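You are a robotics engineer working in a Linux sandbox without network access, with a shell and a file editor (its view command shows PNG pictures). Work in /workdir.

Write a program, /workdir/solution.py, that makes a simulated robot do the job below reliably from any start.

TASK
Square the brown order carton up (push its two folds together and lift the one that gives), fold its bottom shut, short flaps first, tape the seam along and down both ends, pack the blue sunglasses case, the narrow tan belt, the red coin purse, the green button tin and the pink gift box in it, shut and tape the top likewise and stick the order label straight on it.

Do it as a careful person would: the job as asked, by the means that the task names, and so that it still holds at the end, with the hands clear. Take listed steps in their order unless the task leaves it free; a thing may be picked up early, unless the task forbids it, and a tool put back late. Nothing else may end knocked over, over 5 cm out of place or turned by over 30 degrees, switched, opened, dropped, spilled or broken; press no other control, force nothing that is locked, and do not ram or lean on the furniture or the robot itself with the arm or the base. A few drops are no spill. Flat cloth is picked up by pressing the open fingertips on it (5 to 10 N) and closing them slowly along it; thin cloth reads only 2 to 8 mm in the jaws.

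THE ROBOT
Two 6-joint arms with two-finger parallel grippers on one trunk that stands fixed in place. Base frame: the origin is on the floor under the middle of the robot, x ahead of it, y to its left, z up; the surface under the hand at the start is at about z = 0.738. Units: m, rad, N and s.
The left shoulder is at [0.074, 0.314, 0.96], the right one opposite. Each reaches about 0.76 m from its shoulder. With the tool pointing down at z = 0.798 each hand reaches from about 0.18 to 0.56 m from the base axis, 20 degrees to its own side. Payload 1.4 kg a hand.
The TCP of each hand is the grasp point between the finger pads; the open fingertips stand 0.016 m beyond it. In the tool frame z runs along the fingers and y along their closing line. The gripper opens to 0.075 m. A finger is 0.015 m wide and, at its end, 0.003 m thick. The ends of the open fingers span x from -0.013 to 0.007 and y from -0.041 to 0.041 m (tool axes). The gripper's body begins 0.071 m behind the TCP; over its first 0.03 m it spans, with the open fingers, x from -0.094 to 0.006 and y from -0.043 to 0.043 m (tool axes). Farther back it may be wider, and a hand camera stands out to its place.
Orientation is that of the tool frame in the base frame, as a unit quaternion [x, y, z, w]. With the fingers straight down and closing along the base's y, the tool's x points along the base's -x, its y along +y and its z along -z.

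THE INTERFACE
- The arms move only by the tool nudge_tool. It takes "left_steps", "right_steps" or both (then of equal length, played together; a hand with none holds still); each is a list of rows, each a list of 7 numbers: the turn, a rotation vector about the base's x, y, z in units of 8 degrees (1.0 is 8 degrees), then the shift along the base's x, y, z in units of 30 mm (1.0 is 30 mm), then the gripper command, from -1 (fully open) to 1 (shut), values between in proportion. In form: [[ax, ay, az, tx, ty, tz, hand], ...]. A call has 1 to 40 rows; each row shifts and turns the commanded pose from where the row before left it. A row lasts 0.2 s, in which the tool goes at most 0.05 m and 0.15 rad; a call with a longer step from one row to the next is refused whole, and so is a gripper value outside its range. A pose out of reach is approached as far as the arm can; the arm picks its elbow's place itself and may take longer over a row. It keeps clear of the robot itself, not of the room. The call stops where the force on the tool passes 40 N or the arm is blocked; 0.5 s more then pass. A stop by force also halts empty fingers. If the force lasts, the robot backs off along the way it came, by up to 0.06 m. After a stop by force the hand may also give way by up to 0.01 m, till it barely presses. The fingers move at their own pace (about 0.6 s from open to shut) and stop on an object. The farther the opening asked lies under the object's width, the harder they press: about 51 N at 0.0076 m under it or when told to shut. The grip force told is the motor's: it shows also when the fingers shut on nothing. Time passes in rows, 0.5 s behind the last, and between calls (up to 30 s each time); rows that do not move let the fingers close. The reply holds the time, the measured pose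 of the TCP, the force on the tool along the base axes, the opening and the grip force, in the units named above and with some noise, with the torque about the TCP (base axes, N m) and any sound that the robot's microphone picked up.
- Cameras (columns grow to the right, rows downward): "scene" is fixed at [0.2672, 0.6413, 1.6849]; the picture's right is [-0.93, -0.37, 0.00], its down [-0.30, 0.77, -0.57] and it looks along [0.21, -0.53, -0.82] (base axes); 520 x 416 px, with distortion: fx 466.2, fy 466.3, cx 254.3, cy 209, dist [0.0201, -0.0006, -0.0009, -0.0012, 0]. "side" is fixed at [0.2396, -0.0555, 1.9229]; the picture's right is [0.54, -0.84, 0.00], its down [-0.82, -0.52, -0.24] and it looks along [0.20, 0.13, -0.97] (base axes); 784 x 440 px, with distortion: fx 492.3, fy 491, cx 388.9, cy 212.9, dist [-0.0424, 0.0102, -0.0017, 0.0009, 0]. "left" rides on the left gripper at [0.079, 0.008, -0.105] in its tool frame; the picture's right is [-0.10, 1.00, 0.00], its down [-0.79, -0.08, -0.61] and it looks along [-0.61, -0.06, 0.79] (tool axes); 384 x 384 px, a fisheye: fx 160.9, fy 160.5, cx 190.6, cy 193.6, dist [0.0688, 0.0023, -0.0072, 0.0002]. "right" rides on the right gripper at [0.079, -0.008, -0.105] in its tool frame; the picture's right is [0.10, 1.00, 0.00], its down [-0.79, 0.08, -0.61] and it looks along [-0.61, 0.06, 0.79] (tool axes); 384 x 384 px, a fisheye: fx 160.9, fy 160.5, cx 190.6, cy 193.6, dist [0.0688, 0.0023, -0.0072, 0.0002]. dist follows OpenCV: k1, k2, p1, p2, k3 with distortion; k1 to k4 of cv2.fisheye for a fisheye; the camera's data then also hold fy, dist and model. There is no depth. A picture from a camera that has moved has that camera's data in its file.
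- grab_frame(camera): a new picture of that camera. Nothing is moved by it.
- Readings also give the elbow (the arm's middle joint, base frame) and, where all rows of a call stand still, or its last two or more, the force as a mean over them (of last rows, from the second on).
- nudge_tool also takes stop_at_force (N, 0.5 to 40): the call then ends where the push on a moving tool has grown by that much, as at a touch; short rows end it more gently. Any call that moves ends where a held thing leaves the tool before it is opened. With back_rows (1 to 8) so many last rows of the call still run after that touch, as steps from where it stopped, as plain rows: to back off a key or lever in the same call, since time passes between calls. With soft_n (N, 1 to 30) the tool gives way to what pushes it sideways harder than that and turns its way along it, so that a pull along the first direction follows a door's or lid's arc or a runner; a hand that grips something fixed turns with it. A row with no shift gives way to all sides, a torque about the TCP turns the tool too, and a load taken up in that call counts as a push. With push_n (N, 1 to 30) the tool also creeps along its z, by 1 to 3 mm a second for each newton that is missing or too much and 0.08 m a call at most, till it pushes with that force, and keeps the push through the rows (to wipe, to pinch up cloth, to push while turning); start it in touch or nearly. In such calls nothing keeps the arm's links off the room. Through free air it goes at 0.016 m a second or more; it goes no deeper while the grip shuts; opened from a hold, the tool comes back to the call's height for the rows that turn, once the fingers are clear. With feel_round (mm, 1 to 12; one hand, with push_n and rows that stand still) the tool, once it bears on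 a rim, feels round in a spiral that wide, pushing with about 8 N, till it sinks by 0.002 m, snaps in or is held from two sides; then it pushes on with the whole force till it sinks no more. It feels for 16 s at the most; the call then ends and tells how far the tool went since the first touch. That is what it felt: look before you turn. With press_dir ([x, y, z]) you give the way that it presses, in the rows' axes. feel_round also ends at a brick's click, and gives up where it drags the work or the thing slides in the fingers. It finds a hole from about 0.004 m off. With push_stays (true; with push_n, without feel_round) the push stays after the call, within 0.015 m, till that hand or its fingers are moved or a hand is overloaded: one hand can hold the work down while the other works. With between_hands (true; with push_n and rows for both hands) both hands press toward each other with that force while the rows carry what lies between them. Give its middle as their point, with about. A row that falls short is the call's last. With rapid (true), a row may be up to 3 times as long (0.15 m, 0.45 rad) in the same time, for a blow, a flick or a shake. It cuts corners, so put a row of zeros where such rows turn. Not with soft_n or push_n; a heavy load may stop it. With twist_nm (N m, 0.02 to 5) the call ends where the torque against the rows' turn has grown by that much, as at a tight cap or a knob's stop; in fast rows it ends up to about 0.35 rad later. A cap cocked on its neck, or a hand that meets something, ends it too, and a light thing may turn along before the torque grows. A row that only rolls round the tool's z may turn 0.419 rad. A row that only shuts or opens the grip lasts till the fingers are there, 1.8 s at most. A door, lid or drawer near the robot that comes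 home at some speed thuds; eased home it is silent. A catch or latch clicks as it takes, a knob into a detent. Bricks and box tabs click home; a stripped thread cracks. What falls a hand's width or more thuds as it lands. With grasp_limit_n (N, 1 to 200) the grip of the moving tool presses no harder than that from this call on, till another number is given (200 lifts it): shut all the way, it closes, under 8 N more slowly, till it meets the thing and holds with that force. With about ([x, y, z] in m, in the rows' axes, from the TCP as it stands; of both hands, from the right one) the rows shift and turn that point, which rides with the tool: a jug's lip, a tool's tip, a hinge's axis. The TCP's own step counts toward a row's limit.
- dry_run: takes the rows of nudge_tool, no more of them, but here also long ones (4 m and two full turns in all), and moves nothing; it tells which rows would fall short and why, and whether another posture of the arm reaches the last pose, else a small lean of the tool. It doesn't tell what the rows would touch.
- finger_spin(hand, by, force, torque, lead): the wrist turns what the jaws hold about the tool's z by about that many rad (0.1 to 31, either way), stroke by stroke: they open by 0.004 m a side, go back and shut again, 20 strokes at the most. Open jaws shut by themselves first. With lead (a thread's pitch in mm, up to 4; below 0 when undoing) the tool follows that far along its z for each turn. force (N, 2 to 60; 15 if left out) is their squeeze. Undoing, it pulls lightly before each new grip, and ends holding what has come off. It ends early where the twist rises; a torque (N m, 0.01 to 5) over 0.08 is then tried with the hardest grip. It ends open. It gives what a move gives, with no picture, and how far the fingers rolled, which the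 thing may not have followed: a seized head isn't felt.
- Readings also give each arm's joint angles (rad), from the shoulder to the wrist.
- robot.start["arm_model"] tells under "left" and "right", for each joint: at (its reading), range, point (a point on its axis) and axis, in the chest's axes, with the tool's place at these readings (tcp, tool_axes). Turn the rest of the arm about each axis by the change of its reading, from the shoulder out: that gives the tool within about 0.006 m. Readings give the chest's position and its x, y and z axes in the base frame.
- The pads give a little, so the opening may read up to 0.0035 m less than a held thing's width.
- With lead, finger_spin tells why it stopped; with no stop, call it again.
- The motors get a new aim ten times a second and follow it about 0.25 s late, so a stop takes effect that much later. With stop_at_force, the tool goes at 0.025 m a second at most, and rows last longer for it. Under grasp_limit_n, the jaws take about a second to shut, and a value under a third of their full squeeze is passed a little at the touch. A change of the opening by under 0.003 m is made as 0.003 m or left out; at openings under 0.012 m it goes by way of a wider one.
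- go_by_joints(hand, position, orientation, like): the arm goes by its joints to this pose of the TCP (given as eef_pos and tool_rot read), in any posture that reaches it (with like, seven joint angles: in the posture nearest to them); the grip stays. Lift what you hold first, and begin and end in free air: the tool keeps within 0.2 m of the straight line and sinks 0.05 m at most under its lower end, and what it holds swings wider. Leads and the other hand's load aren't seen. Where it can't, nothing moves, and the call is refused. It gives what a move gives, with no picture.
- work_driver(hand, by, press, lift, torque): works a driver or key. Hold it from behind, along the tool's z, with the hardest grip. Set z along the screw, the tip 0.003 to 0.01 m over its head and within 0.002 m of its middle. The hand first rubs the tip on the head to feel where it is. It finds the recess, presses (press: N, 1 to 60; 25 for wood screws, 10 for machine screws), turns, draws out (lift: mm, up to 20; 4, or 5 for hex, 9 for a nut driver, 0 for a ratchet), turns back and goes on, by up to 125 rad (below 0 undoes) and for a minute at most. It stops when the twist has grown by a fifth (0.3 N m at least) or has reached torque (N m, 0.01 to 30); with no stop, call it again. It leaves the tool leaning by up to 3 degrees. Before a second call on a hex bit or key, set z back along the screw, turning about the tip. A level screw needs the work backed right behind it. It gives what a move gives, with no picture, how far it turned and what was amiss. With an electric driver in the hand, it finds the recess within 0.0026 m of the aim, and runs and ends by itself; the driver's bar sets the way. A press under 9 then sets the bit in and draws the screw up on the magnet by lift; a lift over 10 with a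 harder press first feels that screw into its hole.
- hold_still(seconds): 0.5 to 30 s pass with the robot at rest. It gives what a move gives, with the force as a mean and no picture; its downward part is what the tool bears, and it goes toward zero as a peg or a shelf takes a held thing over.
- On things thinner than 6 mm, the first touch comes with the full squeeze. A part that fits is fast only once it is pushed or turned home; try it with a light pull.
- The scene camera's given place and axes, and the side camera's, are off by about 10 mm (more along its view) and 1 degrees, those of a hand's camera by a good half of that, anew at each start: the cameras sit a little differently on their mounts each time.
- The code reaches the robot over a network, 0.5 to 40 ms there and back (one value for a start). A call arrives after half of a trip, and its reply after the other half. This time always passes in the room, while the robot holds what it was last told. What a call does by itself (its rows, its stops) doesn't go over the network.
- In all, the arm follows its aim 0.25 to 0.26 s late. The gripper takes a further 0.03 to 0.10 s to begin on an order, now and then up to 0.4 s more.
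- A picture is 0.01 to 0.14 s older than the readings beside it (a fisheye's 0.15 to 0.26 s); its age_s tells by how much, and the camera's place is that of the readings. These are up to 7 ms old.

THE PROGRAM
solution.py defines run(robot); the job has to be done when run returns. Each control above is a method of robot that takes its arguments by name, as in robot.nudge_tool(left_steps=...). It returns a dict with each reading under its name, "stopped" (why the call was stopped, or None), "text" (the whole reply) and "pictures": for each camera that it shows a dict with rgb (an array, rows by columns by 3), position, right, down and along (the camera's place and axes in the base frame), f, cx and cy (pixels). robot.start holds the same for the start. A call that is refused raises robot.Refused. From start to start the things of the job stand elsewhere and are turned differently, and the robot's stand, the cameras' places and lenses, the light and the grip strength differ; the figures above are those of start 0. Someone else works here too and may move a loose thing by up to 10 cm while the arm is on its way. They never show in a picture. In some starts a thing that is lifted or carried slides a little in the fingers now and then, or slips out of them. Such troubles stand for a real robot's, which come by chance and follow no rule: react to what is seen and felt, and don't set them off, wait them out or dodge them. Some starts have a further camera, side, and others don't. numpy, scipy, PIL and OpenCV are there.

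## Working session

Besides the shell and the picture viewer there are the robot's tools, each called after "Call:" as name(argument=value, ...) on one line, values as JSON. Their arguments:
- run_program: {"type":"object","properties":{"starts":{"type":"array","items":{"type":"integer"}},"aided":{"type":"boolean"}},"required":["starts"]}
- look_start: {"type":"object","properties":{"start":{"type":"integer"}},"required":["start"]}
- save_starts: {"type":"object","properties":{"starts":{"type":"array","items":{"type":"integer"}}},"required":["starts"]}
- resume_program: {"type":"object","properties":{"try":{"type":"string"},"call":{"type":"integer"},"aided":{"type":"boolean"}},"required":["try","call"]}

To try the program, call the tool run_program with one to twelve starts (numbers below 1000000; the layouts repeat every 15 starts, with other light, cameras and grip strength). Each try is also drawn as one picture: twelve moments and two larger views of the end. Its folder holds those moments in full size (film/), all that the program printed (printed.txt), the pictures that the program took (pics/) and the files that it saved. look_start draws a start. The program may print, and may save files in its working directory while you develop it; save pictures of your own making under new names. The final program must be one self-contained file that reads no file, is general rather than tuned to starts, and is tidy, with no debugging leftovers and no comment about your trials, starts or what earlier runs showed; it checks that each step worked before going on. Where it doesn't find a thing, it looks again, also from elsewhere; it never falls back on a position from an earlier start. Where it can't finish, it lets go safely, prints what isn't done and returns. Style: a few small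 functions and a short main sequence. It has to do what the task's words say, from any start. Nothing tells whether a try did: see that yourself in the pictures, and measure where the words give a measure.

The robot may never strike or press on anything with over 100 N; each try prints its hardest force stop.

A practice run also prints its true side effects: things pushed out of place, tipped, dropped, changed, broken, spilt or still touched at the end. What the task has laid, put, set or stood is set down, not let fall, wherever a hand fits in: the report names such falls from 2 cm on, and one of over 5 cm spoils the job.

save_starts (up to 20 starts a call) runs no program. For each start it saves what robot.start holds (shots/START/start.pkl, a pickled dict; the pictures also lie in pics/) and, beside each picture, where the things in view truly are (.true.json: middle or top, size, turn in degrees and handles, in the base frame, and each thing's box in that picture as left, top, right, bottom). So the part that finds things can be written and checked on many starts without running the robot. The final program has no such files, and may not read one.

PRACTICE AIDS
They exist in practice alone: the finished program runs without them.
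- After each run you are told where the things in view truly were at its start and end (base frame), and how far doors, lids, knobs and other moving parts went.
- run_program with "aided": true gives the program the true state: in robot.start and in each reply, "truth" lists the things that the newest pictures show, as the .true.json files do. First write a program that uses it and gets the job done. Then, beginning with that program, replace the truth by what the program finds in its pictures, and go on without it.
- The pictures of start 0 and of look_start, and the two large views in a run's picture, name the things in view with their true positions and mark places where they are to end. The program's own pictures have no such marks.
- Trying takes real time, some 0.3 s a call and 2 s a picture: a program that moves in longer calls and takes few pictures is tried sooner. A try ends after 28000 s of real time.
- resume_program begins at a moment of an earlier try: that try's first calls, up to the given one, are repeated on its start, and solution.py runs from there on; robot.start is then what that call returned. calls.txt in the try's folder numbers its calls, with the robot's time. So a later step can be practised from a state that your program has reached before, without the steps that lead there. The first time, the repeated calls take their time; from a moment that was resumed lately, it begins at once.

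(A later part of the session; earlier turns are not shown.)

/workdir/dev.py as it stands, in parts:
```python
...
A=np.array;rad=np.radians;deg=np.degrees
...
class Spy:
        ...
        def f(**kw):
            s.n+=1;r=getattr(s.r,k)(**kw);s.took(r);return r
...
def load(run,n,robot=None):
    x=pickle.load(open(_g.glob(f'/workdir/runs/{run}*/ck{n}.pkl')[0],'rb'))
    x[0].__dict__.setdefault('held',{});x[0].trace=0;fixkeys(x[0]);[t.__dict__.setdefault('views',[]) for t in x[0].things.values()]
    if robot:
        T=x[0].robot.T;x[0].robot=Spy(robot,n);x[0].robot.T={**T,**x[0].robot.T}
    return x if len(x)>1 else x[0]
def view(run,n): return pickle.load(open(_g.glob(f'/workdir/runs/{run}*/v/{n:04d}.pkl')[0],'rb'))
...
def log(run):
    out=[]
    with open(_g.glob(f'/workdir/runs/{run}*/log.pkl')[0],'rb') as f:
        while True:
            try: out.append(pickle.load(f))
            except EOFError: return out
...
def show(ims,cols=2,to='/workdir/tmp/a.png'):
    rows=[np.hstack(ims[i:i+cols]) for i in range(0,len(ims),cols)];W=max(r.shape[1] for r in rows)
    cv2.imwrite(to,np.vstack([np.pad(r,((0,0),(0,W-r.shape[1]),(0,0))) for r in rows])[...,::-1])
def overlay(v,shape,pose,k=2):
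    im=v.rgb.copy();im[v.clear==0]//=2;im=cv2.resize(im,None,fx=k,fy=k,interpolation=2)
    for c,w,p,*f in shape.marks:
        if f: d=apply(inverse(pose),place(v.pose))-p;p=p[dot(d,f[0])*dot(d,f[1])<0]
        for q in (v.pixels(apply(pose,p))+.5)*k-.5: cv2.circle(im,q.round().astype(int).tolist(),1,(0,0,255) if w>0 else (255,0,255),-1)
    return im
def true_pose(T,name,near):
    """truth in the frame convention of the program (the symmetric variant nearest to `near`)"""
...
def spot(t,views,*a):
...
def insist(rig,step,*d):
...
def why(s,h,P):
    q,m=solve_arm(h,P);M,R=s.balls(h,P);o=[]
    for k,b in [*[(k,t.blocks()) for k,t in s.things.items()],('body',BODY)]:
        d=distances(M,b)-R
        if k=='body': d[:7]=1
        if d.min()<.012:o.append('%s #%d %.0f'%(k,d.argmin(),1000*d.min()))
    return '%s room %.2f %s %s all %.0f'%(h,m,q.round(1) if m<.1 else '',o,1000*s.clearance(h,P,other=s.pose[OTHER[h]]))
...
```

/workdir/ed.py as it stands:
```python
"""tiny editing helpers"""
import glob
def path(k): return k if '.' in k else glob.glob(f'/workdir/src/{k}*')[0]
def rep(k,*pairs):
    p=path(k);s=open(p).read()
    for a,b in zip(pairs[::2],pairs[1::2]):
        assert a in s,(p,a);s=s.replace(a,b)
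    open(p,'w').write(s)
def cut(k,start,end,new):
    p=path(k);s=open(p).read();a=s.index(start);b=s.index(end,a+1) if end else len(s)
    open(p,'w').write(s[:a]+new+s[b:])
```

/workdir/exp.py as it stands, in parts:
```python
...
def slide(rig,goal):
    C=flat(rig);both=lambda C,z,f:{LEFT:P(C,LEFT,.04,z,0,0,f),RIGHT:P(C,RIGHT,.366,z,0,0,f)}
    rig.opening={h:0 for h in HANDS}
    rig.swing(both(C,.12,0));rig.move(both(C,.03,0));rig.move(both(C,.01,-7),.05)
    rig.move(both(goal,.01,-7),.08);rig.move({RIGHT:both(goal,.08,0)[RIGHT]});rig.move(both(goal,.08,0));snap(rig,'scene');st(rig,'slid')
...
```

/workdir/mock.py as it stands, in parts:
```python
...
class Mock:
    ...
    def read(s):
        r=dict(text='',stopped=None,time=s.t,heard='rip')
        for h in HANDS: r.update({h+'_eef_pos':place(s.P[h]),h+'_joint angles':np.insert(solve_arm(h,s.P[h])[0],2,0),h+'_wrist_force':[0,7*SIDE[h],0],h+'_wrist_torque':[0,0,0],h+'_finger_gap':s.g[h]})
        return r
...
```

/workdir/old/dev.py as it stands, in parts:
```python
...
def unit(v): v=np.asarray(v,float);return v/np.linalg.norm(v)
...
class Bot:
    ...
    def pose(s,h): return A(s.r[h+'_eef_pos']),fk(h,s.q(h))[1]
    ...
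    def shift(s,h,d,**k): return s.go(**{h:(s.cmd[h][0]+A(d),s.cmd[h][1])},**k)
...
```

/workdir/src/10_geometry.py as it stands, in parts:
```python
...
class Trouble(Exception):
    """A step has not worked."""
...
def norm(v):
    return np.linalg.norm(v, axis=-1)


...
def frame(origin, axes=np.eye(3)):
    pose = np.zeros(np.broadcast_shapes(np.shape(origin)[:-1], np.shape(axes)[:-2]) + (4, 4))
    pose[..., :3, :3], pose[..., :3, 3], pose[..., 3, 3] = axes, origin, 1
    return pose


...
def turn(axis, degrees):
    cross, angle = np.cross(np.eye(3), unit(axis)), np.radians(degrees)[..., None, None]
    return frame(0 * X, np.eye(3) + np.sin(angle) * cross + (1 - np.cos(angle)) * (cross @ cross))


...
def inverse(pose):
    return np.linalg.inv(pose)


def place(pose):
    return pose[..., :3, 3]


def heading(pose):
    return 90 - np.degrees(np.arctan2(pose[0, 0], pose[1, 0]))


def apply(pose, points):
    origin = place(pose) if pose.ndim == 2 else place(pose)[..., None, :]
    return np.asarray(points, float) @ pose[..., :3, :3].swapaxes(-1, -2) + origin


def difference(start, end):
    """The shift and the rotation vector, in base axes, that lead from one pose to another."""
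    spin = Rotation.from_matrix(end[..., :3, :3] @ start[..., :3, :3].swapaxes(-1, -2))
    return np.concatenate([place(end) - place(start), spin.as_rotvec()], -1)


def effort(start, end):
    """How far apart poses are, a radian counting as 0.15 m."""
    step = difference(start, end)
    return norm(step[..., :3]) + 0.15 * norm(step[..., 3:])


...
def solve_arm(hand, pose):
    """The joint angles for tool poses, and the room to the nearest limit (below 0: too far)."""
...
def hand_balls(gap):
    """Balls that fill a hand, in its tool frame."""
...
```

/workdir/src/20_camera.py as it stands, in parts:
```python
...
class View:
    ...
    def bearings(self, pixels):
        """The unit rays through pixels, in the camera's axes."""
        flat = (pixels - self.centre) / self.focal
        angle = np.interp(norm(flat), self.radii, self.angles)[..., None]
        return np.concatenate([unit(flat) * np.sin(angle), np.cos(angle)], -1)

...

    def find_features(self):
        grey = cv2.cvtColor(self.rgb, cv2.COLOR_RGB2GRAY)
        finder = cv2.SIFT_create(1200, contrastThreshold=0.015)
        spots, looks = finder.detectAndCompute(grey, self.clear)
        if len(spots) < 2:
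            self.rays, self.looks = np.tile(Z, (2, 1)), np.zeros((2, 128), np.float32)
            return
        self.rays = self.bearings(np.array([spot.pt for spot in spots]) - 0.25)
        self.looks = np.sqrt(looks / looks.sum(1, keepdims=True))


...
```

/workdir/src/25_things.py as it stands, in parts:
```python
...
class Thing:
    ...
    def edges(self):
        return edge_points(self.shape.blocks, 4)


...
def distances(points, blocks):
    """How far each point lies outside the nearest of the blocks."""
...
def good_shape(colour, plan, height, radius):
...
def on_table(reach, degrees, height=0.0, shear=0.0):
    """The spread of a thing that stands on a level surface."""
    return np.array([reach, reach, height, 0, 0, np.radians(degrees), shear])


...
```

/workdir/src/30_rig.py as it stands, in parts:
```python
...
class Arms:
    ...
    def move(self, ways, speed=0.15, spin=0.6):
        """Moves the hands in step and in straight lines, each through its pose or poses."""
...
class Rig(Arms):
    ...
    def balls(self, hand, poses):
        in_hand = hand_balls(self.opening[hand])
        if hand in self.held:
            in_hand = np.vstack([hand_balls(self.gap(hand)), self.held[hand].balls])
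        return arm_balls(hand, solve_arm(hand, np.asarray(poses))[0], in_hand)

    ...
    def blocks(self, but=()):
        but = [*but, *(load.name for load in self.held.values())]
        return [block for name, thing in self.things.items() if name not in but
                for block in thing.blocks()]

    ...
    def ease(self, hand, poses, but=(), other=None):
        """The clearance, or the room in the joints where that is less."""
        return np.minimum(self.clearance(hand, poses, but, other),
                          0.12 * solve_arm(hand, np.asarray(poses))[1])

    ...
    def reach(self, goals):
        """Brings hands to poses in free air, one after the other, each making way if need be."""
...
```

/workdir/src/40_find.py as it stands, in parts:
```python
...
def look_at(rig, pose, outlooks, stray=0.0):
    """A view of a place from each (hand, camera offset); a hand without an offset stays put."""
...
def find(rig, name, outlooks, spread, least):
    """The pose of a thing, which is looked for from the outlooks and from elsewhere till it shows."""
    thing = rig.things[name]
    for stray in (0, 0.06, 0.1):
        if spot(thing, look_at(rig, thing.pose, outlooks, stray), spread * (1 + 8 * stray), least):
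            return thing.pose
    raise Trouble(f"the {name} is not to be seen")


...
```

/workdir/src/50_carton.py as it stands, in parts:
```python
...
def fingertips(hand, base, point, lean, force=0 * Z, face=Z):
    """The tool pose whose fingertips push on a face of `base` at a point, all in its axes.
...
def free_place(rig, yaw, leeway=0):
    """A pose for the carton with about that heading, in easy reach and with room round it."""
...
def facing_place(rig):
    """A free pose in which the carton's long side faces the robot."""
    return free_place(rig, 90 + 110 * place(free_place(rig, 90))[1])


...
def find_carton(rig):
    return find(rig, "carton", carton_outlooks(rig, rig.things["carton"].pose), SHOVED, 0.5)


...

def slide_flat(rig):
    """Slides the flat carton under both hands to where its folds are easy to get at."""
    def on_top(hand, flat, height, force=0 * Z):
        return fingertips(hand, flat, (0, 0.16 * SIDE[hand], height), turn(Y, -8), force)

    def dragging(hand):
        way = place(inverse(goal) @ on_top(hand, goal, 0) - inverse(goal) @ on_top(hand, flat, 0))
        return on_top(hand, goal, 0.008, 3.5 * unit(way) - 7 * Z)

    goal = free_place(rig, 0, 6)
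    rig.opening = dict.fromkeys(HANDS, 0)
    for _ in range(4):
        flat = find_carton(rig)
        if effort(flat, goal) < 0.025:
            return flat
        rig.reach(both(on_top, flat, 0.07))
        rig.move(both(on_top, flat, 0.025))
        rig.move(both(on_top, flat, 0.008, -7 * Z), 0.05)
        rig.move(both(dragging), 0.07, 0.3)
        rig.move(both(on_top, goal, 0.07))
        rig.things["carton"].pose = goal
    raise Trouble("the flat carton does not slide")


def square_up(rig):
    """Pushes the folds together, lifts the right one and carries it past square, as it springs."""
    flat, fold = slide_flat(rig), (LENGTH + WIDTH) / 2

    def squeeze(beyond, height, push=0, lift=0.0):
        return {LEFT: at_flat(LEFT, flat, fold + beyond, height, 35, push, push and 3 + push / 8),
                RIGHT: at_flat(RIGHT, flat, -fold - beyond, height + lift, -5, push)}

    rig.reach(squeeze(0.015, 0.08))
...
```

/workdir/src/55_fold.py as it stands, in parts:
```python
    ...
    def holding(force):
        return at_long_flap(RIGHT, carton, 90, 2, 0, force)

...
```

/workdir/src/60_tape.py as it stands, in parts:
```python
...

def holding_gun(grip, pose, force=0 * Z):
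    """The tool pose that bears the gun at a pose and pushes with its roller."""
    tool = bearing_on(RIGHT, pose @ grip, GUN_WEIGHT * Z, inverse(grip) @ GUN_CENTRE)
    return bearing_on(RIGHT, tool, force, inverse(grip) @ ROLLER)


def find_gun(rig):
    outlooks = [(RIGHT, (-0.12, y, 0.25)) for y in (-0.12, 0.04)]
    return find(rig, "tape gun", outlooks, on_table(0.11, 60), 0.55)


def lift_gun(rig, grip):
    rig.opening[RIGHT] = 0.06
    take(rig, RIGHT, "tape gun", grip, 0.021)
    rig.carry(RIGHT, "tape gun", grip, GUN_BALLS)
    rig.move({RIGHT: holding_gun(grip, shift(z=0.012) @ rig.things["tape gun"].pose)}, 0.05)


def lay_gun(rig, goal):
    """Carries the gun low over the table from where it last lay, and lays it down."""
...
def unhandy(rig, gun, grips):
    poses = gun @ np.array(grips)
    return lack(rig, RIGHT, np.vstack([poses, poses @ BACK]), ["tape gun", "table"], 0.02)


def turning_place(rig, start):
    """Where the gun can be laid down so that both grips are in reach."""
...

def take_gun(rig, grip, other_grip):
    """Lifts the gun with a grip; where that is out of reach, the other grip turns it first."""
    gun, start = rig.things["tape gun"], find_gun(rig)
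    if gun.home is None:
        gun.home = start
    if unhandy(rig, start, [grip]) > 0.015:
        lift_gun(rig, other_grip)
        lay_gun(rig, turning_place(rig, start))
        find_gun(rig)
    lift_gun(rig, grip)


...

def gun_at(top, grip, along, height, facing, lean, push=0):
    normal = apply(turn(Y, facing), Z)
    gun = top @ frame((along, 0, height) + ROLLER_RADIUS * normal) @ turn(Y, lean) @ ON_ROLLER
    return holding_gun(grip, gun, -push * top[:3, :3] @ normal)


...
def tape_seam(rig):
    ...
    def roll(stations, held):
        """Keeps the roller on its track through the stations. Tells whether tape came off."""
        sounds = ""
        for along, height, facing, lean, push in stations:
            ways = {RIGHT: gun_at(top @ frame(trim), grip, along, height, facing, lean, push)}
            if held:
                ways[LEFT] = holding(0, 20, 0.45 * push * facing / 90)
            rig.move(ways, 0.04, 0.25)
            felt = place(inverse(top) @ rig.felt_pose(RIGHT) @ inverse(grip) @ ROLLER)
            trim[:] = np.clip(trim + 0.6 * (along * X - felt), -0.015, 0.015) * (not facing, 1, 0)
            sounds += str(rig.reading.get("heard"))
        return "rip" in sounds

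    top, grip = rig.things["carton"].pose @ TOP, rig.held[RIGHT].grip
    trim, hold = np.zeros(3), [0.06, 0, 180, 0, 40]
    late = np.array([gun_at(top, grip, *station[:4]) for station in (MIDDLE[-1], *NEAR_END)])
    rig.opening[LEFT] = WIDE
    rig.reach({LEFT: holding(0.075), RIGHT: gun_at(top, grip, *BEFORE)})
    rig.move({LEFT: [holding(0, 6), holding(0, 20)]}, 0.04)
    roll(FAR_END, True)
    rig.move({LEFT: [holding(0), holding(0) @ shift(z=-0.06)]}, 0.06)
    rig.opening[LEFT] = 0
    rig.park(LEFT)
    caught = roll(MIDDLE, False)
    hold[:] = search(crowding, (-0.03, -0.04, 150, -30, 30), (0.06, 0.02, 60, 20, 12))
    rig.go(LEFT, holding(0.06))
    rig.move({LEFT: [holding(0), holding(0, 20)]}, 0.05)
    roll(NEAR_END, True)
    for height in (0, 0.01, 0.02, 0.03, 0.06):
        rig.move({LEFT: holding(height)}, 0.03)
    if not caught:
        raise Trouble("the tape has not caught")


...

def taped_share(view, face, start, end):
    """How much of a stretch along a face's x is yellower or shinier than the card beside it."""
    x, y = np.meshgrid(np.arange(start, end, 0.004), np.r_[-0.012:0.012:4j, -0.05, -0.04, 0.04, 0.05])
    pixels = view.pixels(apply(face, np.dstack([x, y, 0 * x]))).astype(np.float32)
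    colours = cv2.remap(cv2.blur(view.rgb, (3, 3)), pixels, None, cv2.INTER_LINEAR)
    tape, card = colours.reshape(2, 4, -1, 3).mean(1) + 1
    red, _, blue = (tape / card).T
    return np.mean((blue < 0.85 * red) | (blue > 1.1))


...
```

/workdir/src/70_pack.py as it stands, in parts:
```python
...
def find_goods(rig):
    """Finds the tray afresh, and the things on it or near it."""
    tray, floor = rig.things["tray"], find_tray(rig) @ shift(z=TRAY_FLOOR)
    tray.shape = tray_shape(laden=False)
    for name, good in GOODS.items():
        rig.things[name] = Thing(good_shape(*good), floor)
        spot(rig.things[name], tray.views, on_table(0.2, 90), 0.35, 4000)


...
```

View /workdir/runs/093_start81/v/fit0225.png

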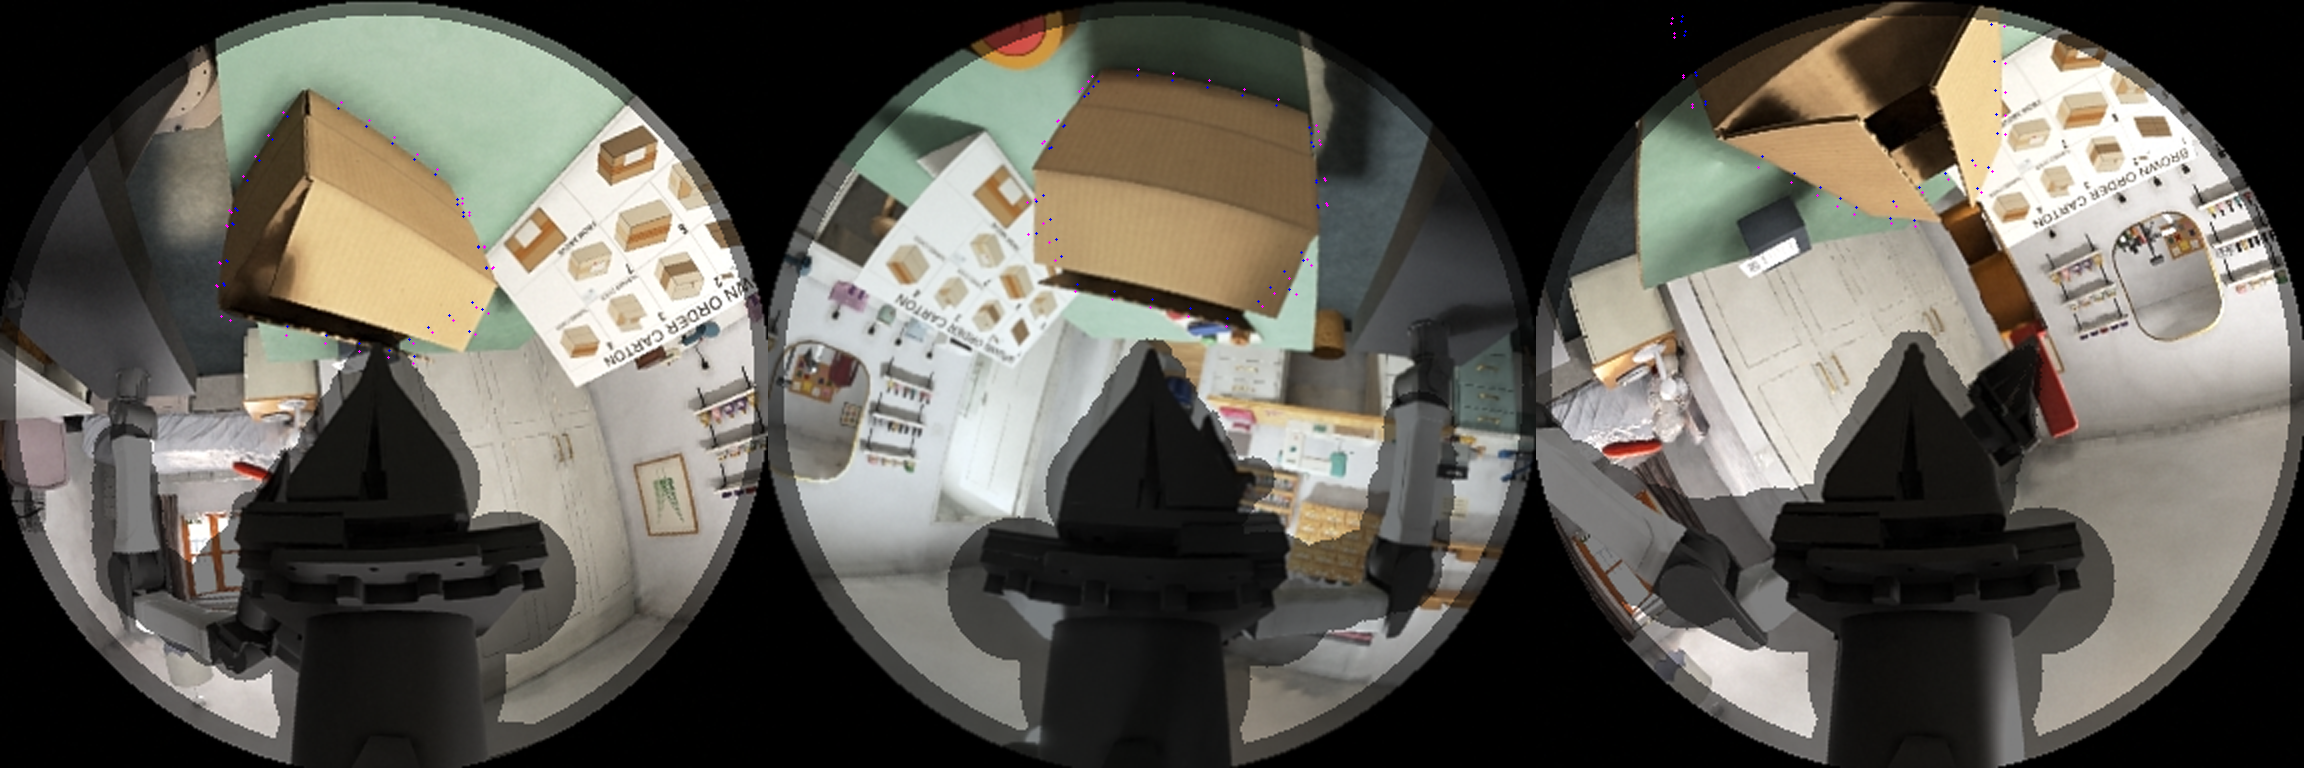

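```bash
cd /workdir && cat > tmp/bias.py <<'E'
from dev import *
import glob
D={0:[],1:[]};CE={0:[],1:[]}
for d in sorted(sum((glob.glob(f'runs/{r}_start*') for r in sys.argv[1:]),[])):
    d=d[5:];L=log(d);txt=open(f'runs/{d}/out.txt').read().split('\n')
    for l in txt:
        if ' tape 0' not in l or 'NO' in l: continue
        n=int(l.split('see')[1].split()[0])
        m=min([int(k.split()[0]) for k in txt if 'DONE use_gun' in k and int(k.split()[0])>n],default=0)
        if not m: continue
        rig=load(d,m);C=rig.things['carton'].pose@TOP;T=inverse(C)
        grip=inverse(rig.things['tape'].pose@ON_ROLLER)@[e for e in L if e['n']<n][-1]['felt'][RIGHT]
        E=[e for e in L if n<e['n']<m];i0=next(i for i,e in enumerate(E) if e['r']['left_wrist_force'][2]>10);o=[]
        for i in [3,4,8,9,12,13,16,17,20,21]:
            e=E[i0+i];g=e['truth'].get('red tape gun');TT={};[TT.update(k['truth']) for k in L if k['n']<=e['n']];Ct=true_pose(TT,'carton',rig.things['carton'].pose)@TOP
            G=T@e['felt'][RIGHT]@inverse(grip);r=place(G@ROLLER);tc,th=apply(inverse(Ct),[g['centre'],g['handles'][0]]) if g and g.get('handles') else np.full((2,3),np.nan)
            fc=apply(G,apply(inverse(G),tc)*[1,1,0]);fh=apply(G,apply(inverse(G),th)*[1,1,0])
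            o.append([r[0],r[1],apply(inverse(rig.gauge@Ct)@C,r*[1,0,1])[1],tc[1],tc[1]-fc[1],th[1]-fh[1],r[1]+tc[1]-fc[1]])
        k=int(place(C)[2]<.89);D[k].append(o);CE[k].append(deg(difference(rig.gauge@Ct,C)[5]))
        if np.nanmax(abs(A(o)[:,6]))>.012: print(d,n,(A(o)[:,6]*1000).round())
for k in D:
    a=A(D[k])*1000;print('top' if k else 'bottom','heading err %.1f+-%.1f'%(np.mean(CE[k]),np.std(CE[k])))
    for j,t in enumerate(('x','felt y','seam err','true centre','centre hidden','handle hidden','roller est')): print('%14s'%t,*['%6.0f(%.0f)'%z for z in zip(np.nanmean(a[...,j],0),np.nanstd(a[...,j],0))])
E
./py tmp/bias.py 091 093
```

```text
091_start57 212 [ 1. -1. -4. -4.  4. 12. 14.  7.  8. 12.]
091_start64 226 [-2. -1.  0. -1.  5. 15. 15.  8. 10. 10.]
091_start65 225 [-4. -2. -4. -1.  6. 14. 14. 11. 12. 11.]
093_start70 607 [ 8. 10. 13. 11. 10. 11. 11. -1.  7.  4.]
093_start71 224 [-0.  1. -0.  0.  7. 14. 15.  8.  8. 11.]
093_start71 640 [ 5.  7.  7.  7. 10. 12. 15.  5.  7.  6.]
093_start79 212 [ 7.  8.  6.  7. 11. 13. 14.  7.  9.  8.]
093_start81 225 [10. 10. 16.  8. 15. 21. 25. 21. 19. 23.]
093_start81 373 [ 3.  4.  3.  4.  8. 17. 18. 11. 14. 17.]
093_start81 815 [10. 11.  7.  8.  9. 13. 12.  4.  8.  7.]
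bottom heading err 1.5+-0.7
             x   -126(2)   -125(2)   -107(7)    -54(3)     10(2)     62(2)    100(2)    123(3)    125(2)    125(2)
        felt y     -2(1)      0(1)     -0(1)     -1(1)      1(1)      4(1)      4(1)     -2(1)      2(2)     -1(1)
      seam err     -7(3)     -6(3)     -6(2)     -4(2)     -2(2)     -0(2)      1(2)      1(2)      0(2)      0(2)
   true centre     -1(5)      0(4)      1(5)      1(4)      5(4)      9(4)      8(5)      5(5)      6(5)      5(7)
 centre hidden      1(5)      1(4)      0(4)      1(4)      4(4)      6(4)      7(4)      7(4)      5(5)      6(6)
 handle hidden      2(5)      2(4)      2(5)      3(4)      6(4)      9(4)     10(5)     10(5)      9(6)      8(6)
    roller est     -1(5)      1(4)     -0(5)     -0(4)      4(4)     10(4)     11(4)      5(5)      7(4)      5(6)
top heading err -0.0+-0.6
             x   -124(2)   -124(2)   -108(9)    -53(3)      9(2)     63(2)    100(1)    122(3)    127(2)    128(2)
        felt y     -3(1)     -1(1)      1(2)     -1(2)      2(1)      4(1)      4(1)     -3(1)      2(2)     -2(2)
      seam err     -1(2)     -1(2)     -1(2)     -1(2)     -1(2)     -1(2)     -2(2)     -2(2)     -2(2)     -2(2)
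   true centre      4(3)      5(3)      8(3)      5(4)      5(3)      6(4)      4(4)     -1(4)      1(4)     -1(5)
 centre hidden      7(3)      7(3)      5(3)      4(3)      3(3)      3(4)      3(4)      2(4)      0(4)      1(5)
 handle hidden      8(3)      8(3)      7(3)      6(3)      5(4)      4(4)      4(5)      3(5)      3(5)      2(6)
    roller est      4(3)      6(3)      7(4)      3(4)      5(4)      7(4)      7(4)     -1(4)      3(4)     -1(6)
```

```bash
cd /workdir && cat > tmp/a.py <<'E'
from dev import *
import glob
def prof(view, face, start, end):
    x, y = np.meshgrid(np.arange(start, end, 0.004), np.r_[-0.015,-0.008,0.008,0.015, -0.045, -0.035, 0.035, 0.045])
    pixels = view.pixels(apply(face, np.dstack([x, y, 0 * x]))).astype(np.float32)
    colours = cv2.remap(cv2.blur(view.rgb, (3, 3)), pixels, None, cv2.INTER_LINEAR)
    tape, card = colours.reshape(2, 4, -1, 3).mean(1) + 1
    return tape/card
for d in sorted(glob.glob('runs/09[13]_start*')):
    d=d[5:];txt=open(f'runs/{d}/out.txt').read().split('\n')
    for i,l in enumerate(txt):
        if l.startswith('  tape'):
            w=txt[i+1].split();n=int(w[1] if w[0]=='TROUBLE' else w[0]);p=[]
            for m in (n,n-3):
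                v=view(d,m);top=v.things['carton'].pose@TOP;edge=top @ turn(Z, 90 - 90 * SIDE[v.hand]) @ shift(END)
                for r in (prof(v,edge,-END,-.008),prof(v,edge@turn(Y,90),.008,.056)):
                    p.append(''.join('%d'%min(9,x) if x<9 else '.' for x in abs(np.log(r)).max(1)/.02))
            print(d[-2:],n,*p)
E
./py tmp/a.py
```

```text
55 289 ......................8754232 ............ ............................. ............
55 625 ........................87532 ............ ............................. ............
56 321 .................45567777767. ............ ............................. ............
58 310 ............................. ............ ............................. ............
59 288 ............................. ............ ............................. ............
59 647 ............................. ............ ............................. ............
60 310 ............................. ............ ............................. ............
60 683 ............................. ............ ............................. ............
61 319 ............................. ............ ............................. ............
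62 310 .......................87533. ............ ............................. ............
62 646 .........................7535 ............ ............................. ............
64 303 ............................8 ............ ............................. ............
64 684 ...........................75 8........... ............................. ............
65 302 ...........................63 ............ ............................. ............
65 660 ...........................86 ............ ............................. ............
67 305 ...........................88 ............ ............................. ............
67 733 ............................6 ............ ............................. ............
68 305 ...................865445556. ............ ............................. ............
68 721 .....................8644455. ............ ............................. ............
70 305 ......................7543233 ............ ............201100003........ ............
70 688 .........................7632 ............ ............................. ............
71 305 .........................8647 ............ ............................. ............
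71 721 .......................864347 ............ ......................7000000 ............
72 295 ..................87542222578 ............ ............................. ............
72 704 .........................8532 ............ ............................. ............
73 294 ............................. ............ ............................. ............
74 293 ............................7 ............ ............................. ............
74 675 ............................. ............ ............................. ............
76 305 ............................. ............ ............................. ............
76 722 ............................. ............ ............................. ............
78 294 ............................. ............ ............................. ............
78 714 ............................. ............ ............................. ............
79 293 .......................764333 ............ ............................. ............
79 709 ..........................864 ............ ............................. ............
81 322 .................8753333357.. ............ ............10000000010100000 001......311
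81 454 ..................8764333356. ............ ............................. ............
81 896 .....................7653233. ............ ............................. ............
```

```bash
cd /workdir && cat > tmp/a.py <<'E'
from dev import *
import glob
print(glob.glob('runs/093_start69/ck*'))
rig=load('093_start69',max(int(f.split('ck')[1][:-4]) for f in glob.glob('runs/093_start69/ck*')))
g=rig.things['tape gun'];print(place(g.pose),heading(g.pose),place(rig.things['label feeder'].pose),heading(rig.things['label feeder'].pose),place(rig.things['table'].pose));rig.opening[RIGHT]=.06
for x in (-.058,-.07,-.08):
  for lean in (-10,-5,0,5,10,20):
    G=shift(x,HANDLE_Y,-.002)@turn(Y,-lean)@DOWN
    B=hand_balls(.06);P=apply(inverse(ROLL)@G,B[:,:3]);d=np.hypot(np.maximum(0,norm(P[:,:2])-.05),np.maximum(0,abs(P[:,2])-.028))-B[:,3]
    print(x,lean,'roll %.0f'%(1000*d.min()),(1000*rig.ease(RIGHT,g.pose@A([G,G@BACK]),['tape gun','table'])).round())
for s in (15,16,17,20,21,22,24,25,26,28,29):
    r=pickle.load(open(f'tmp/rig{s}.pkl','rb'));print(s,place(r.things['tape gun'].pose)[:2],round(heading(r.things['tape gun'].pose)),end='; ')
E
./py tmp/a.py; cat mock.py | head -60
```

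```text
['runs/093_start69/ck32.pkl', 'runs/093_start69/ck171.pkl', 'runs/093_start69/ck223.pkl', 'runs/093_start69/ck152.pkl', 'runs/093_start69/ck126.pkl']
[ 0.316 -0.314  0.764] -1.7667840288643504 [ 0.262 -0.484  0.81 ] 9.639715938856583 [0.16  0.    0.735]
-0.058 -10 roll -11 [23. 56.]
-0.058 -5 roll -8 [12. 50.]
-0.058 0 roll -4 [ 1. 35.]
-0.058 5 roll 1 [-9. 19.]
-0.058 10 roll 5 [-18.   3.]
-0.058 20 roll 12 [-34. -26.]
-0.07 -10 roll -5 [11. 58.]
-0.07 -5 roll -2 [-0. 42.]
-0.07 0 roll 3 [-11.  24.]
-0.07 5 roll 8 [-21.   7.]
-0.07 10 roll 13 [-30.  -9.]
-0.07 20 roll 24 [-46. -38.]
-0.08 -10 roll -3 [ 1. 50.]
-0.08 -5 roll 4 [-10.  32.]
-0.08 0 roll 10 [-21.  14.]
-0.08 5 roll 16 [-31.  -3.]
-0.08 10 roll 21 [-40. -19.]
-0.08 20 roll 32 [-54. -45.]
15 [ 0.5   -0.348] -1; 16 [ 0.375 -0.455] -12; 17 [ 0.396 -0.324] 0; 20 [ 0.454 -0.359] 12; 21 [ 0.519 -0.164] 10; 22 [ 0.475 -0.313] -3; 24 [ 0.423 -0.271] -2; 25 [ 0.405 -0.264] 1; 26 [ 0.531 -0.237] 0; 28 [ 0.535 -0.293] -2; 29 [ 0.446 -0.395] -3; """kinematics-only stand-in, to check reach and routes offline"""
import dev
from dev import *
_take=dev.take;_crease=dev.crease;_look_at=dev.look_at
class Mock:
    class Refused(Exception): pass
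    def __init__(s,poses): s.P=dict(poses);s.g={h:.075 for h in HANDS};s.t=0;s.n=0;s.now={};s.T={};s.start=s.read()
    def read(s):
        r=dict(text='',stopped=None,time=s.t,heard='rip')
        for h in HANDS: r.update({h+'_eef_pos':place(s.P[h]),h+'_joint angles':np.insert(solve_arm(h,s.P[h])[0],2,0),h+'_wrist_force':[0,7*SIDE[h],0],h+'_wrist_torque':[0,0,0],h+'_finger_gap':s.g[h]})
        return r
    def nudge_tool(s,**k):
        s.n+=1
        for h in HANDS:
            for r in map(A,k.get(h+'_steps',[])):
                assert norm(r[3:6])*.03<=.05 and rad(norm(r[:3])*8)<=.15,r
                s.P[h]=frame(place(s.P[h])+.03*r[3:6],Rotation.from_rotvec(rad(8*r[:3])).as_matrix()@s.P[h][:3,:3]);s.g[h]=max((1-r[6])*WIDE/2,getattr(s,'w',0))
        s.t+=.5+.2*max(len(k.get(h+'_steps',[])) for h in HANDS);return s.read()
    def hold_still(s,seconds): s.t+=seconds;s.n+=1;return s.read()
def mocked(rig):
    fixkeys(rig)
    rig.__dict__.setdefault("held",{});rig.things["tray"].shape=tray_shape();rig.offsets={h:np.zeros(6) for h in HANDS};rig.sent=dict(rig.pose);rig.robot=Mock(rig.pose);rig.reading=rig.robot.start
    [t.__dict__.setdefault("views",[]) for t in rig.things.values()]
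    Rig.look=lambda s,*h:[];dev.spot=lambda *a:True
    def play(s,paths,**o):
        for h,P in paths.items():
            q,m=solve_arm(h,A(P));w=[f.function for f in __import__('inspect').stack(0)[1:4]]
            if m.min()<0.02: print('!! reach',w,h,m.argmin(),len(P),m.min().round(2),q[m.argmin()])
            th,s.things=s.things,{k:t for k,t in s.things.items() if k=='board'}
            c=s.clearance(h,A(P),other=A(paths.get(OTHER[h],s.pose[OTHER[h]])));c2=s.clearance(h,A(P));s.things=th
            if c.min()<.003: print('!! near',w,h,c.argmin(),len(P),c.min().round(3),'arm' if c2.min()>c.min() else 'body/board')
        return dev._play(s,paths,**o)
    def take(rig,h,n,g,w,*a): rig.robot.w=w;return _take(rig,h,n,g,w,*a)
    dev.take=take;dev.taped_share=lambda *a:1;dev.look_at=lambda *a:_look_at(*a) or [0]
    def crease(rig,f,a,*m): rig.move({h:f(h,rig.things['carton'].pose,a[h]) for h in HANDS});return _crease(rig,f,a,*m)
    dev.crease=crease;Arms.play=play;return rig
```

```bash
cd /workdir && cat > tmp/e.py <<'E'
from ed import *
rep('20','''    def find_features(self):''','''    def hide(self, pose, corners):
        """Leaves out the pixels that show a box, given by two opposite corners."""
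        camera = inverse(pose) @ self.pose
        rays = self.bearings(np.dstack(np.indices(self.clear.shape)[::-1])) @ camera[:3, :3].T
        entries, exits = np.sort((corners - place(camera))[:, None, None] / rays, 0)
        self.clear[entries.max(-1, initial=0) < exits.min(-1)] = 0

    def find_features(self):''')
rep('40','''    thing = rig.things[name]
    for stray in (0, 0.06, 0.1):
        if spot(thing, look_at(rig, thing.pose, outlooks, stray), spread * (1 + 8 * stray), least):
''','''    thing, carton = rig.things[name], rig.things["carton"]
    for stray in (0, 0.06, 0.1):
        views = look_at(rig, thing.pose, outlooks, stray)
        if name in ("tray", *GOODS):
            for view in views:
                view.hide(carton.pose, 1.1 * np.sort(carton.edges(), 0)[[0, -1]])
        if spot(thing, views, spread * (1 + 8 * stray), least):
''')
rep('70','''"""Finds the tray afresh, and the things on it or near it."""''','''"""Finds the tray afresh, and the things on it."""''',
'on_table(0.2, 90), 0.35, 4000)','on_table(0.12, 90), 0.35, 4000)')
cut('50','def slide_flat','def square_up','''def slide(rig, name, goal, points, force):
    """Slides a thing over the table under the fingertips, each hand pressing on its point."""
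    def on_top(pose, height, press=0, pull=0):
        return {hand: fingertips(hand, pose, point + height * Z, turn(Y, -8),
                                 pull * unit(point - apply(inverse(goal) @ start, point)) - press * Z)
                for hand, point in points.items()}

    start = rig.things[name].pose
    rig.reach(on_top(start, 0.06))
    rig.move(on_top(start, 0.017))
    rig.move(on_top(start, 0, force), 0.05)
    rig.move(on_top(goal, 0, force, force / 2), 0.07, 0.3)
    rig.move(on_top(goal, 0.06))
    rig.things[name].pose = goal


def slide_flat(rig):
    """Slides the flat carton to where its folds are easy to get at."""
    goal, rig.opening = free_place(rig, 0, 6), dict.fromkeys(HANDS, 0)
    for _ in range(4):
        flat = find_carton(rig)
        if effort(flat, goal) < 0.025:
            return flat
        slide(rig, "carton", goal, {hand: (0, 0.16 * SIDE[hand], 0.008) for hand in HANDS}, 7)
    raise Trouble("the flat carton does not slide")


''')
cut('60','def take_gun','def gun_at','''def handy_place(rig, gun):
    """The gun's pose, shifted away from the robot if the hand does not fit in between."""
    for pose in shift(np.arange(0, 0.12, 0.01)) @ gun:
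        middles, radii = rig.balls(RIGHT, pose @ FIRST_GRIP)
        if (distances(middles, BODY) - radii)[7:].min() > ROOMY:
            break
    return pose


def slide_gun(rig, goal):
    """Slides the gun by its roll, for as long as it is seen far from a pose."""
    for _ in range(3):
        if norm(place(rig.things["tape gun"].pose - goal)) > 0.02:
            rig.opening[RIGHT] = 0.05
            slide(rig, "tape gun", goal, {RIGHT: place(ROLL) + GUN_HEIGHT * Z}, 12)
            find_gun(rig)


def take_gun(rig, grip, other_grip):
    """Lifts the gun with a grip; where that is out of reach, the other grip turns it first."""
    gun, start = rig.things["tape gun"], find_gun(rig)
    if gun.home is None:
        gun.home = start
    if min(unhandy(rig, start, [grip]), unhandy(rig, start, [other_grip])) > 0.005:
        slide_gun(rig, handy_place(rig, start))
    if unhandy(rig, gun.pose, [grip]) > 0.015:
        lift_gun(rig, other_grip)
        lay_gun(rig, turning_place(rig, gun.pose))
        find_gun(rig)
    lift_gun(rig, grip)


def return_gun(rig):
    gun = rig.things["tape gun"]
    take_gun(rig, FIRST_GRIP, SECOND_GRIP)
    lay_gun(rig, handy_place(rig, gun.home))
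    find_gun(rig)
    slide_gun(rig, gun.home)
    if effort(gun.pose, gun.home) > 0.04:
        raise Trouble("the tape gun is not back in its place")


''')
rep('60','''(-0.03, -0.04, 150, -30, 30), (0.06, 0.02, 60, 20, 12))''','''(-0.025, -0.048, 150, -26, 30), (0.075, 0.024, 90, 9, 14))''',
'''    for height in (0, 0.01, 0.02, 0.03, 0.06):
        rig.move({LEFT: holding(height)}, 0.03)
''','''    rig.move({LEFT: [holding(0), holding(0.06)]}, 0.04)
''','gun_at(top @ frame(trim), grip','gun_at(track @ frame(trim), grip','felt = place(inverse(top) @ rig','felt = place(inverse(track) @ rig',
'''    trim, hold = np.zeros(3), [0.06, 0, 180, 0, 40]''','''    track, trim, hold = top @ shift(0, -RUN_OUT), np.zeros(3), [0.06, 0, 180, 0, 40]''',
'''

def holding_gun''','''# How far the pressed roller runs sideways, beyond what the motors feel.
RUN_OUT = 0.005


def holding_gun''')
cut('60','def taped_share',None,'''def contrast(view, face, start, end):
    """How much a strip along a face's x differs in colour from the card beside it, bit by bit."""
    x, y = np.meshgrid(np.arange(start, end, 0.004), np.outer((0.008, 0.015, 0.035, 0.045), (-1, 1)))
    pixels = view.pixels(apply(face, np.dstack([x, y, 0 * x]))).astype(np.float32)
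    colours = cv2.remap(cv2.blur(view.rgb, (3, 3)), pixels, None, cv2.INTER_LINEAR)
    tape, card = colours.reshape(2, 4, -1, 3).mean(1) + 1
    return abs(np.log(tape / card)).max(1)


def tape_shut(rig, lower):
    """Tapes the carton's upper end, and checks the seam and both ends with the gun put away."""
    insist(rig, use_gun, lower)
    insist(rig, return_gun)
    insist(rig, bring_carton, facing_place(rig), 0.03, True)
    top, seam, tails = rig.things["carton"].pose @ TOP, 0, []
    for hand in HANDS:
        edge = top @ turn(Z, 90 - 90 * SIDE[hand]) @ shift(END)
        view, = insist(rig, look_at, edge, [(hand, edge[:3, :3] @ (0.13, 0, 0.15))])
        seam = np.maximum(seam, contrast(view, top, 0.008 - END, END - 0.008))
        tails.extend(contrast(view, edge @ turn(Y, 90), 0.008, 0.056))
    if np.sum(np.r_[seam, tails] < 0.08) > 2:
        raise Trouble("the tape has gaps")


''')
rep('mock.py','dev.taped_share=lambda *a:1','dev.contrast=lambda *a:np.ones(3)')
E
./py tmp/e.py; cat > tmp/a.py <<'E'
from dev import *
import glob,dev
for d in sorted(glob.glob('runs/09[13]_start*')):
    d=d[5:];txt=open(f'runs/{d}/out.txt').read().split('\n')
    for i,l in enumerate(txt):
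        if l.startswith('  tape'):
            w=txt[i+1].split();n=int(w[1] if w[0]=='TROUBLE' else w[0]);seam=0;t=[]
            for m in (n,n-3):
                v=view(d,m);top=v.things['carton'].pose@TOP;edge=top @ turn(Z, 90 - 90 * SIDE[v.hand]) @ shift(END)
                seam=np.maximum(seam,contrast(v,top,.008-END,END-.008));t.extend(contrast(v,edge@turn(Y,90),.008,.056))
            print(d[-2:],n,np.sort(np.r_[seam,t])[2].round(2),(np.r_[seam,t]<.08).sum(),end='; ')
print()
for d,ns,names in (('093_start73',(385,388,391),['tray']),('093_start73',(394,397,400),['tray',*GOODS]),('093_start74',None,['tray',*GOODS])):
    if ns is None: n=[int(l.split()[0]) for l in open(f'runs/{d}/out.txt') if 'DONE fetch_tray' in l][0];ns=(n-6,n-3,n)
    for hide in (0,1):
        V=[view(d,n) for n in ns];c=V[0].things['carton'];tr=V[0].things['tray']
        if hide: [v.hide(c.pose,1.1*np.sort(c.edges(),0)[[0,-1]]) for v in V]
        print(d,hide,*['%s %s %.2f'%(k[-4:],place(p)[:2],s) for k in names for p,s in [dev._fit(V,tr.shape,tr.pose,on_table(.11,30)) if k=='tray' else dev._fit(V,good_shape(*GOODS[k]),tr.pose@shift(z=TRAY_FLOOR),on_table(.12,90),4000)]])
    if ns[0]==385: show([overlay(v,tr.shape,tr.pose,1) for v in V],3)
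E
./py tmp/a.py
```

```text
55 289 0.59 0; 55 625 0.28 0; 56 321 0.36 0; 58 310 0.33 0; 59 288 0.39 0; 59 647 0.29 0; 60 310 0.49 0; 60 683 0.53 0; 61 319 0.5 0; 62 310 0.35 0; 62 646 0.5 0; 64 303 0.45 0; 64 684 0.33 0; 65 302 0.38 0; 65 660 0.39 0; 67 305 0.36 0; 67 733 0.42 0; 68 305 0.35 0; 68 721 0.48 0; 70 305 0.02 8; 70 688 0.24 0; 71 305 0.5 0; 71 721 0.02 3; 72 295 0.46 0; 72 704 0.39 0; 73 294 0.54 0; 74 293 0.39 0; 74 675 0.41 0; 76 305 0.42 0; 76 722 0.41 0; 78 294 0.46 0; 78 714 0.49 0; 79 293 0.32 0; 79 709 0.37 0; 81 322 0.01 23; 81 454 0.4 0; 81 896 0.3 0; 
093_start73 0 tray [0.5   0.305] 0.41
093_start73 1 tray [0.501 0.303] 0.60
093_start73 0 tray [0.499 0.303] 0.67 case [0.498 0.304] 0.89 belt [0.422 0.239] 0.91 urse [0.575 0.356] 0.95  tin [0.407 0.34 ] 0.87  box [0.589 0.263] 0.90
093_start73 1 tray [0.499 0.303] 0.67 case [0.498 0.304] 0.89 belt [0.422 0.239] 0.91 urse [0.575 0.356] 0.95  tin [0.407 0.34 ] 0.87  box [0.59  0.263] 0.90
093_start74 0 tray [0.494 0.277] 0.72 case [0.492 0.279] 0.89 belt [0.403 0.239] 0.92 urse [0.581 0.306] 0.96  tin [0.415 0.338] 0.70  box [0.569 0.214] 0.96
093_start74 1 tray [0.494 0.277] 0.76 case [0.492 0.279] 0.89 belt [0.403 0.239] 0.92 urse [0.581 0.306] 0.96  tin [0.415 0.338] 0.70  box [0.57  0.214] 0.94
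```

View /workdir/tmp/a.png

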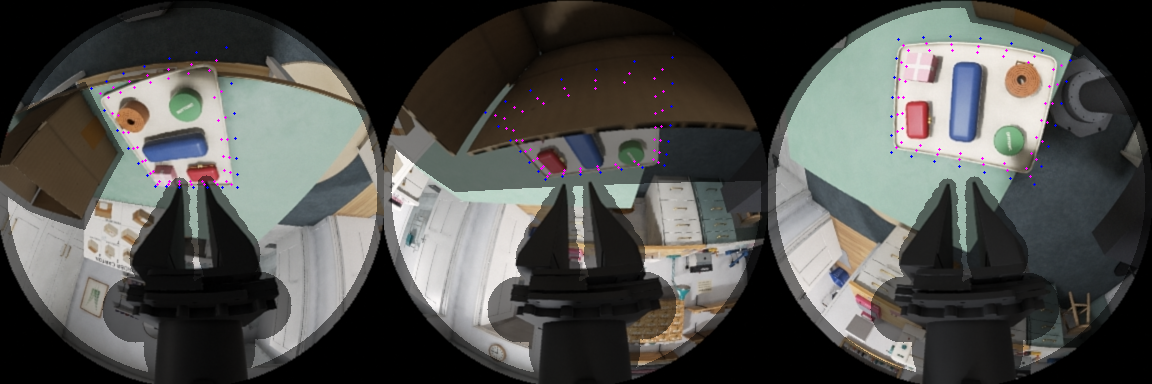

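```bash
cd /workdir && sed -i 's/tails\] < 0.08/tails] < 0.14/' src/60_tape.py; grep -B6 -A3 "leant" runs/093_start{68,71}/out.txt | cut -c1-170 | cut -d/ -f3- ; ./py tmp/l.py 093_start68 457 463|cut -c1-150; cat > tmp/a.py <<'E'
from dev import *
for d in ('093_start68','093_start71'):
    L={e['n']:e for e in log(d)};rig=load(d,462);rig.opening[LEFT]=.048
    P=L[460]['felt'][LEFT];F=inverse(rig.things['carton'].pose@TOP);print(why(rig,LEFT,P),(F@P)[:3,2],solve_arm(LEFT,P));M,R=rig.balls(LEFT,P);print(((distances(M,rig.things['carton'].blocks())-R)[:12]*1000).round(),apply(F,M[7:12]))
E
./py tmp/a.py; grep -l leant runs/*/out.txt
```

```text
out.txt-    case[-33 -38  16] t3 belt[-59  43  13] t0
out.txt-CK 441 t=788
out.txt-STEP 10 packing the gift box
out.txt-  see 447 gift box 0.91  [0.419 0.351] 78  moved 2 err [-1  3  0] [ 0.   0.  -3.1]
out.txt-  [0.96]  [0.96]  see 450 gift box 0.91  [0.419 0.349] 79  moved 2 err [-1  1  0] [ 0.   0.  -1.5]
out.txt-  see 459 carton 0.71  [ 0.445 -0.   ] 87 skew -1 moved 12 err [ 1 -2 -1] [-0.   0.  -3.6]
out.txt:  # 460 ['the left forearm leant on something, up to 6 N']
out.txt-462 DONE pack L[ 2 -2  2] R[-1  0 -1] | bbf=90 lw=87 [0.539, -0.003, 0.791] -93.0 90 
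out.txt-    case[-33 -38  16] t3 belt[-58  43  13] t0  box[-1 36 10] t0
out.txt-CK 462 t=830
--
out.txt-    case[-27 -41  16] t0 belt[-54  43  13] t0
out.txt-CK 441 t=792
out.txt-STEP 10 packing the gift box
out.txt-  see 447 gift box 0.97  [0.388 0.456] 186  moved 1 err [4 0 0] [ 0.   0.  -5.2]
out.txt-  [0.99]  [1.00]  see 450 gift box 0.97  [0.388 0.456] 190  moved 0 err [4 0 0] [ 0.   0.  -1.4]
out.txt-  see 459 carton 0.78  [ 0.441 -0.002] 91 skew -4 moved 9 err [ 8 -1  0] [-0.  -0.  -1.1]
out.txt:  # 460 ['the left forearm leant on something, up to 5 N']
out.txt-462 DONE pack L[ 3 -3  1] R[-1  0  0] | bbf=90 lw=87 [0.533, -0.008, 0.801] -91.0 90 
out.txt-    case[-27 -42  16] t0 belt[-54  42  13] t0  box[ 9 44 11] t0
out.txt-CK 462 t=838
460 L[-6 37 -83] F[2 3 1] R[-180 38 176] F[0 1 -2] lw=87 | C [0 1 3] [1 0 4]
461 L[-4 39 -86] F[-2 -3 0] R[-180 38 176] F[1 2 -2] lw=87 | C [-3 -3 1] [0 0 1]
462 L[-11 28 134] F[-2 -2 2] R[-180 38 176] F[0 1 -1] lw=87 | C [-3 -3 1] [0 0 1]
463 L[516 -11 21] F[0 0 1] R[-180 38 176] F[0 3 -1]  | C [-3 -3 1] [0 0 1]
left room 0.10 [ 0.7  1.3  0.6  1.4  1.5 -0.9] ['carton #11 0'] all 0 [ 0.016  0.167 -0.986] (array([ 0.748,  1.287,  0.616,  1.379,  1.477, -0.853]), np.float64(0.09979589459617566))
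[227. 181. 139. 105.  81.  59.  46.  44.  56.  68.  36.   0.] [[ 0.006  0.073  0.178]
 [-0.025  0.035  0.173]
 [-0.056 -0.003  0.169]
 [-0.05   0.005  0.096]
 [-0.081 -0.033  0.089]]
left room 0.09 [ 0.8  1.3  0.6  1.4  1.5 -0.8] ['carton #11 -2'] all -2 [ 0.024  0.176 -0.984] (array([ 0.75 ,  1.274,  0.6  ,  1.41 ,  1.465, -0.754]), np.float64(0.088410117191843))
[217. 170. 126.  90.  66.  48.  37.  39.  52.  66.  38.  -2.] [[ 0.013  0.069  0.172]
 [-0.021  0.034  0.169]
 [-0.055 -0.001  0.166]
 [-0.048  0.007  0.093]
 [-0.082 -0.029  0.086]]
runs/082_start33/out.txt
runs/093_start68/out.txt
runs/093_start71/out.txt
```

```bash
cd /workdir && cat > tmp/a.py <<'E'
from dev import *
import glob,dev
R={k:[] for k in ('now','noshear','right','first')};ims=[]
for d in sorted(glob.glob('runs/093_start*')):
    d=d[5:];txt=open(f'runs/{d}/out.txt').read().split('\n');first=None
    for l in txt:
        if 'DONE pack' not in l: continue
        n=int(l.split()[0])-3;rig=load(d,n+3);V=[view(d,n-2),view(d,n)];c=V[0].things['carton'];T={**V[0].truth,**V[1].truth};F=true_pose(T,'carton',c.pose)
        if first is None: first=c.pose
        if F is None: continue
        F=rig.gauge@F
        for k,p in (('now',rig.things['carton'].pose),('noshear',dev._fit(V,c.shape,c.pose,on_table(.11,25))[0]),('right',dev._fit(V[:1],c.shape,c.pose,on_table(.11,25))[0]),('first',first)):
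            e=difference(F,p);R[k].append([1000*e[0],1000*e[1],deg(e[5])])
        if d[-2:] in('68','71') and n==459: ims+=[overlay(v,c.shape,F,1.5) for v in V]
for k,v in R.items(): print(k,len(v),np.mean(v,0).round(1),np.std(v,0).round(1),abs(A(v)).max(0).round(1))
show(ims,2)
E
./py tmp/a.py
```

```text
now 51 [ 1.  -2.4 -2.5] [3.2 2.3 0.9] [10.   7.3  4.5]
noshear 51 [-1.  -0.6 -2.1] [3.4 2.3 1. ] [7.6 6.5 3.9]
right 51 [-3.5 -1.6 -1.1] [3.6 2.2 1.4] [10.4  7.9  3.6]
first 51 [-2.4  8.6 -0.1] [4.3 8.4 1.7] [14.5 35.9  6.4]
```

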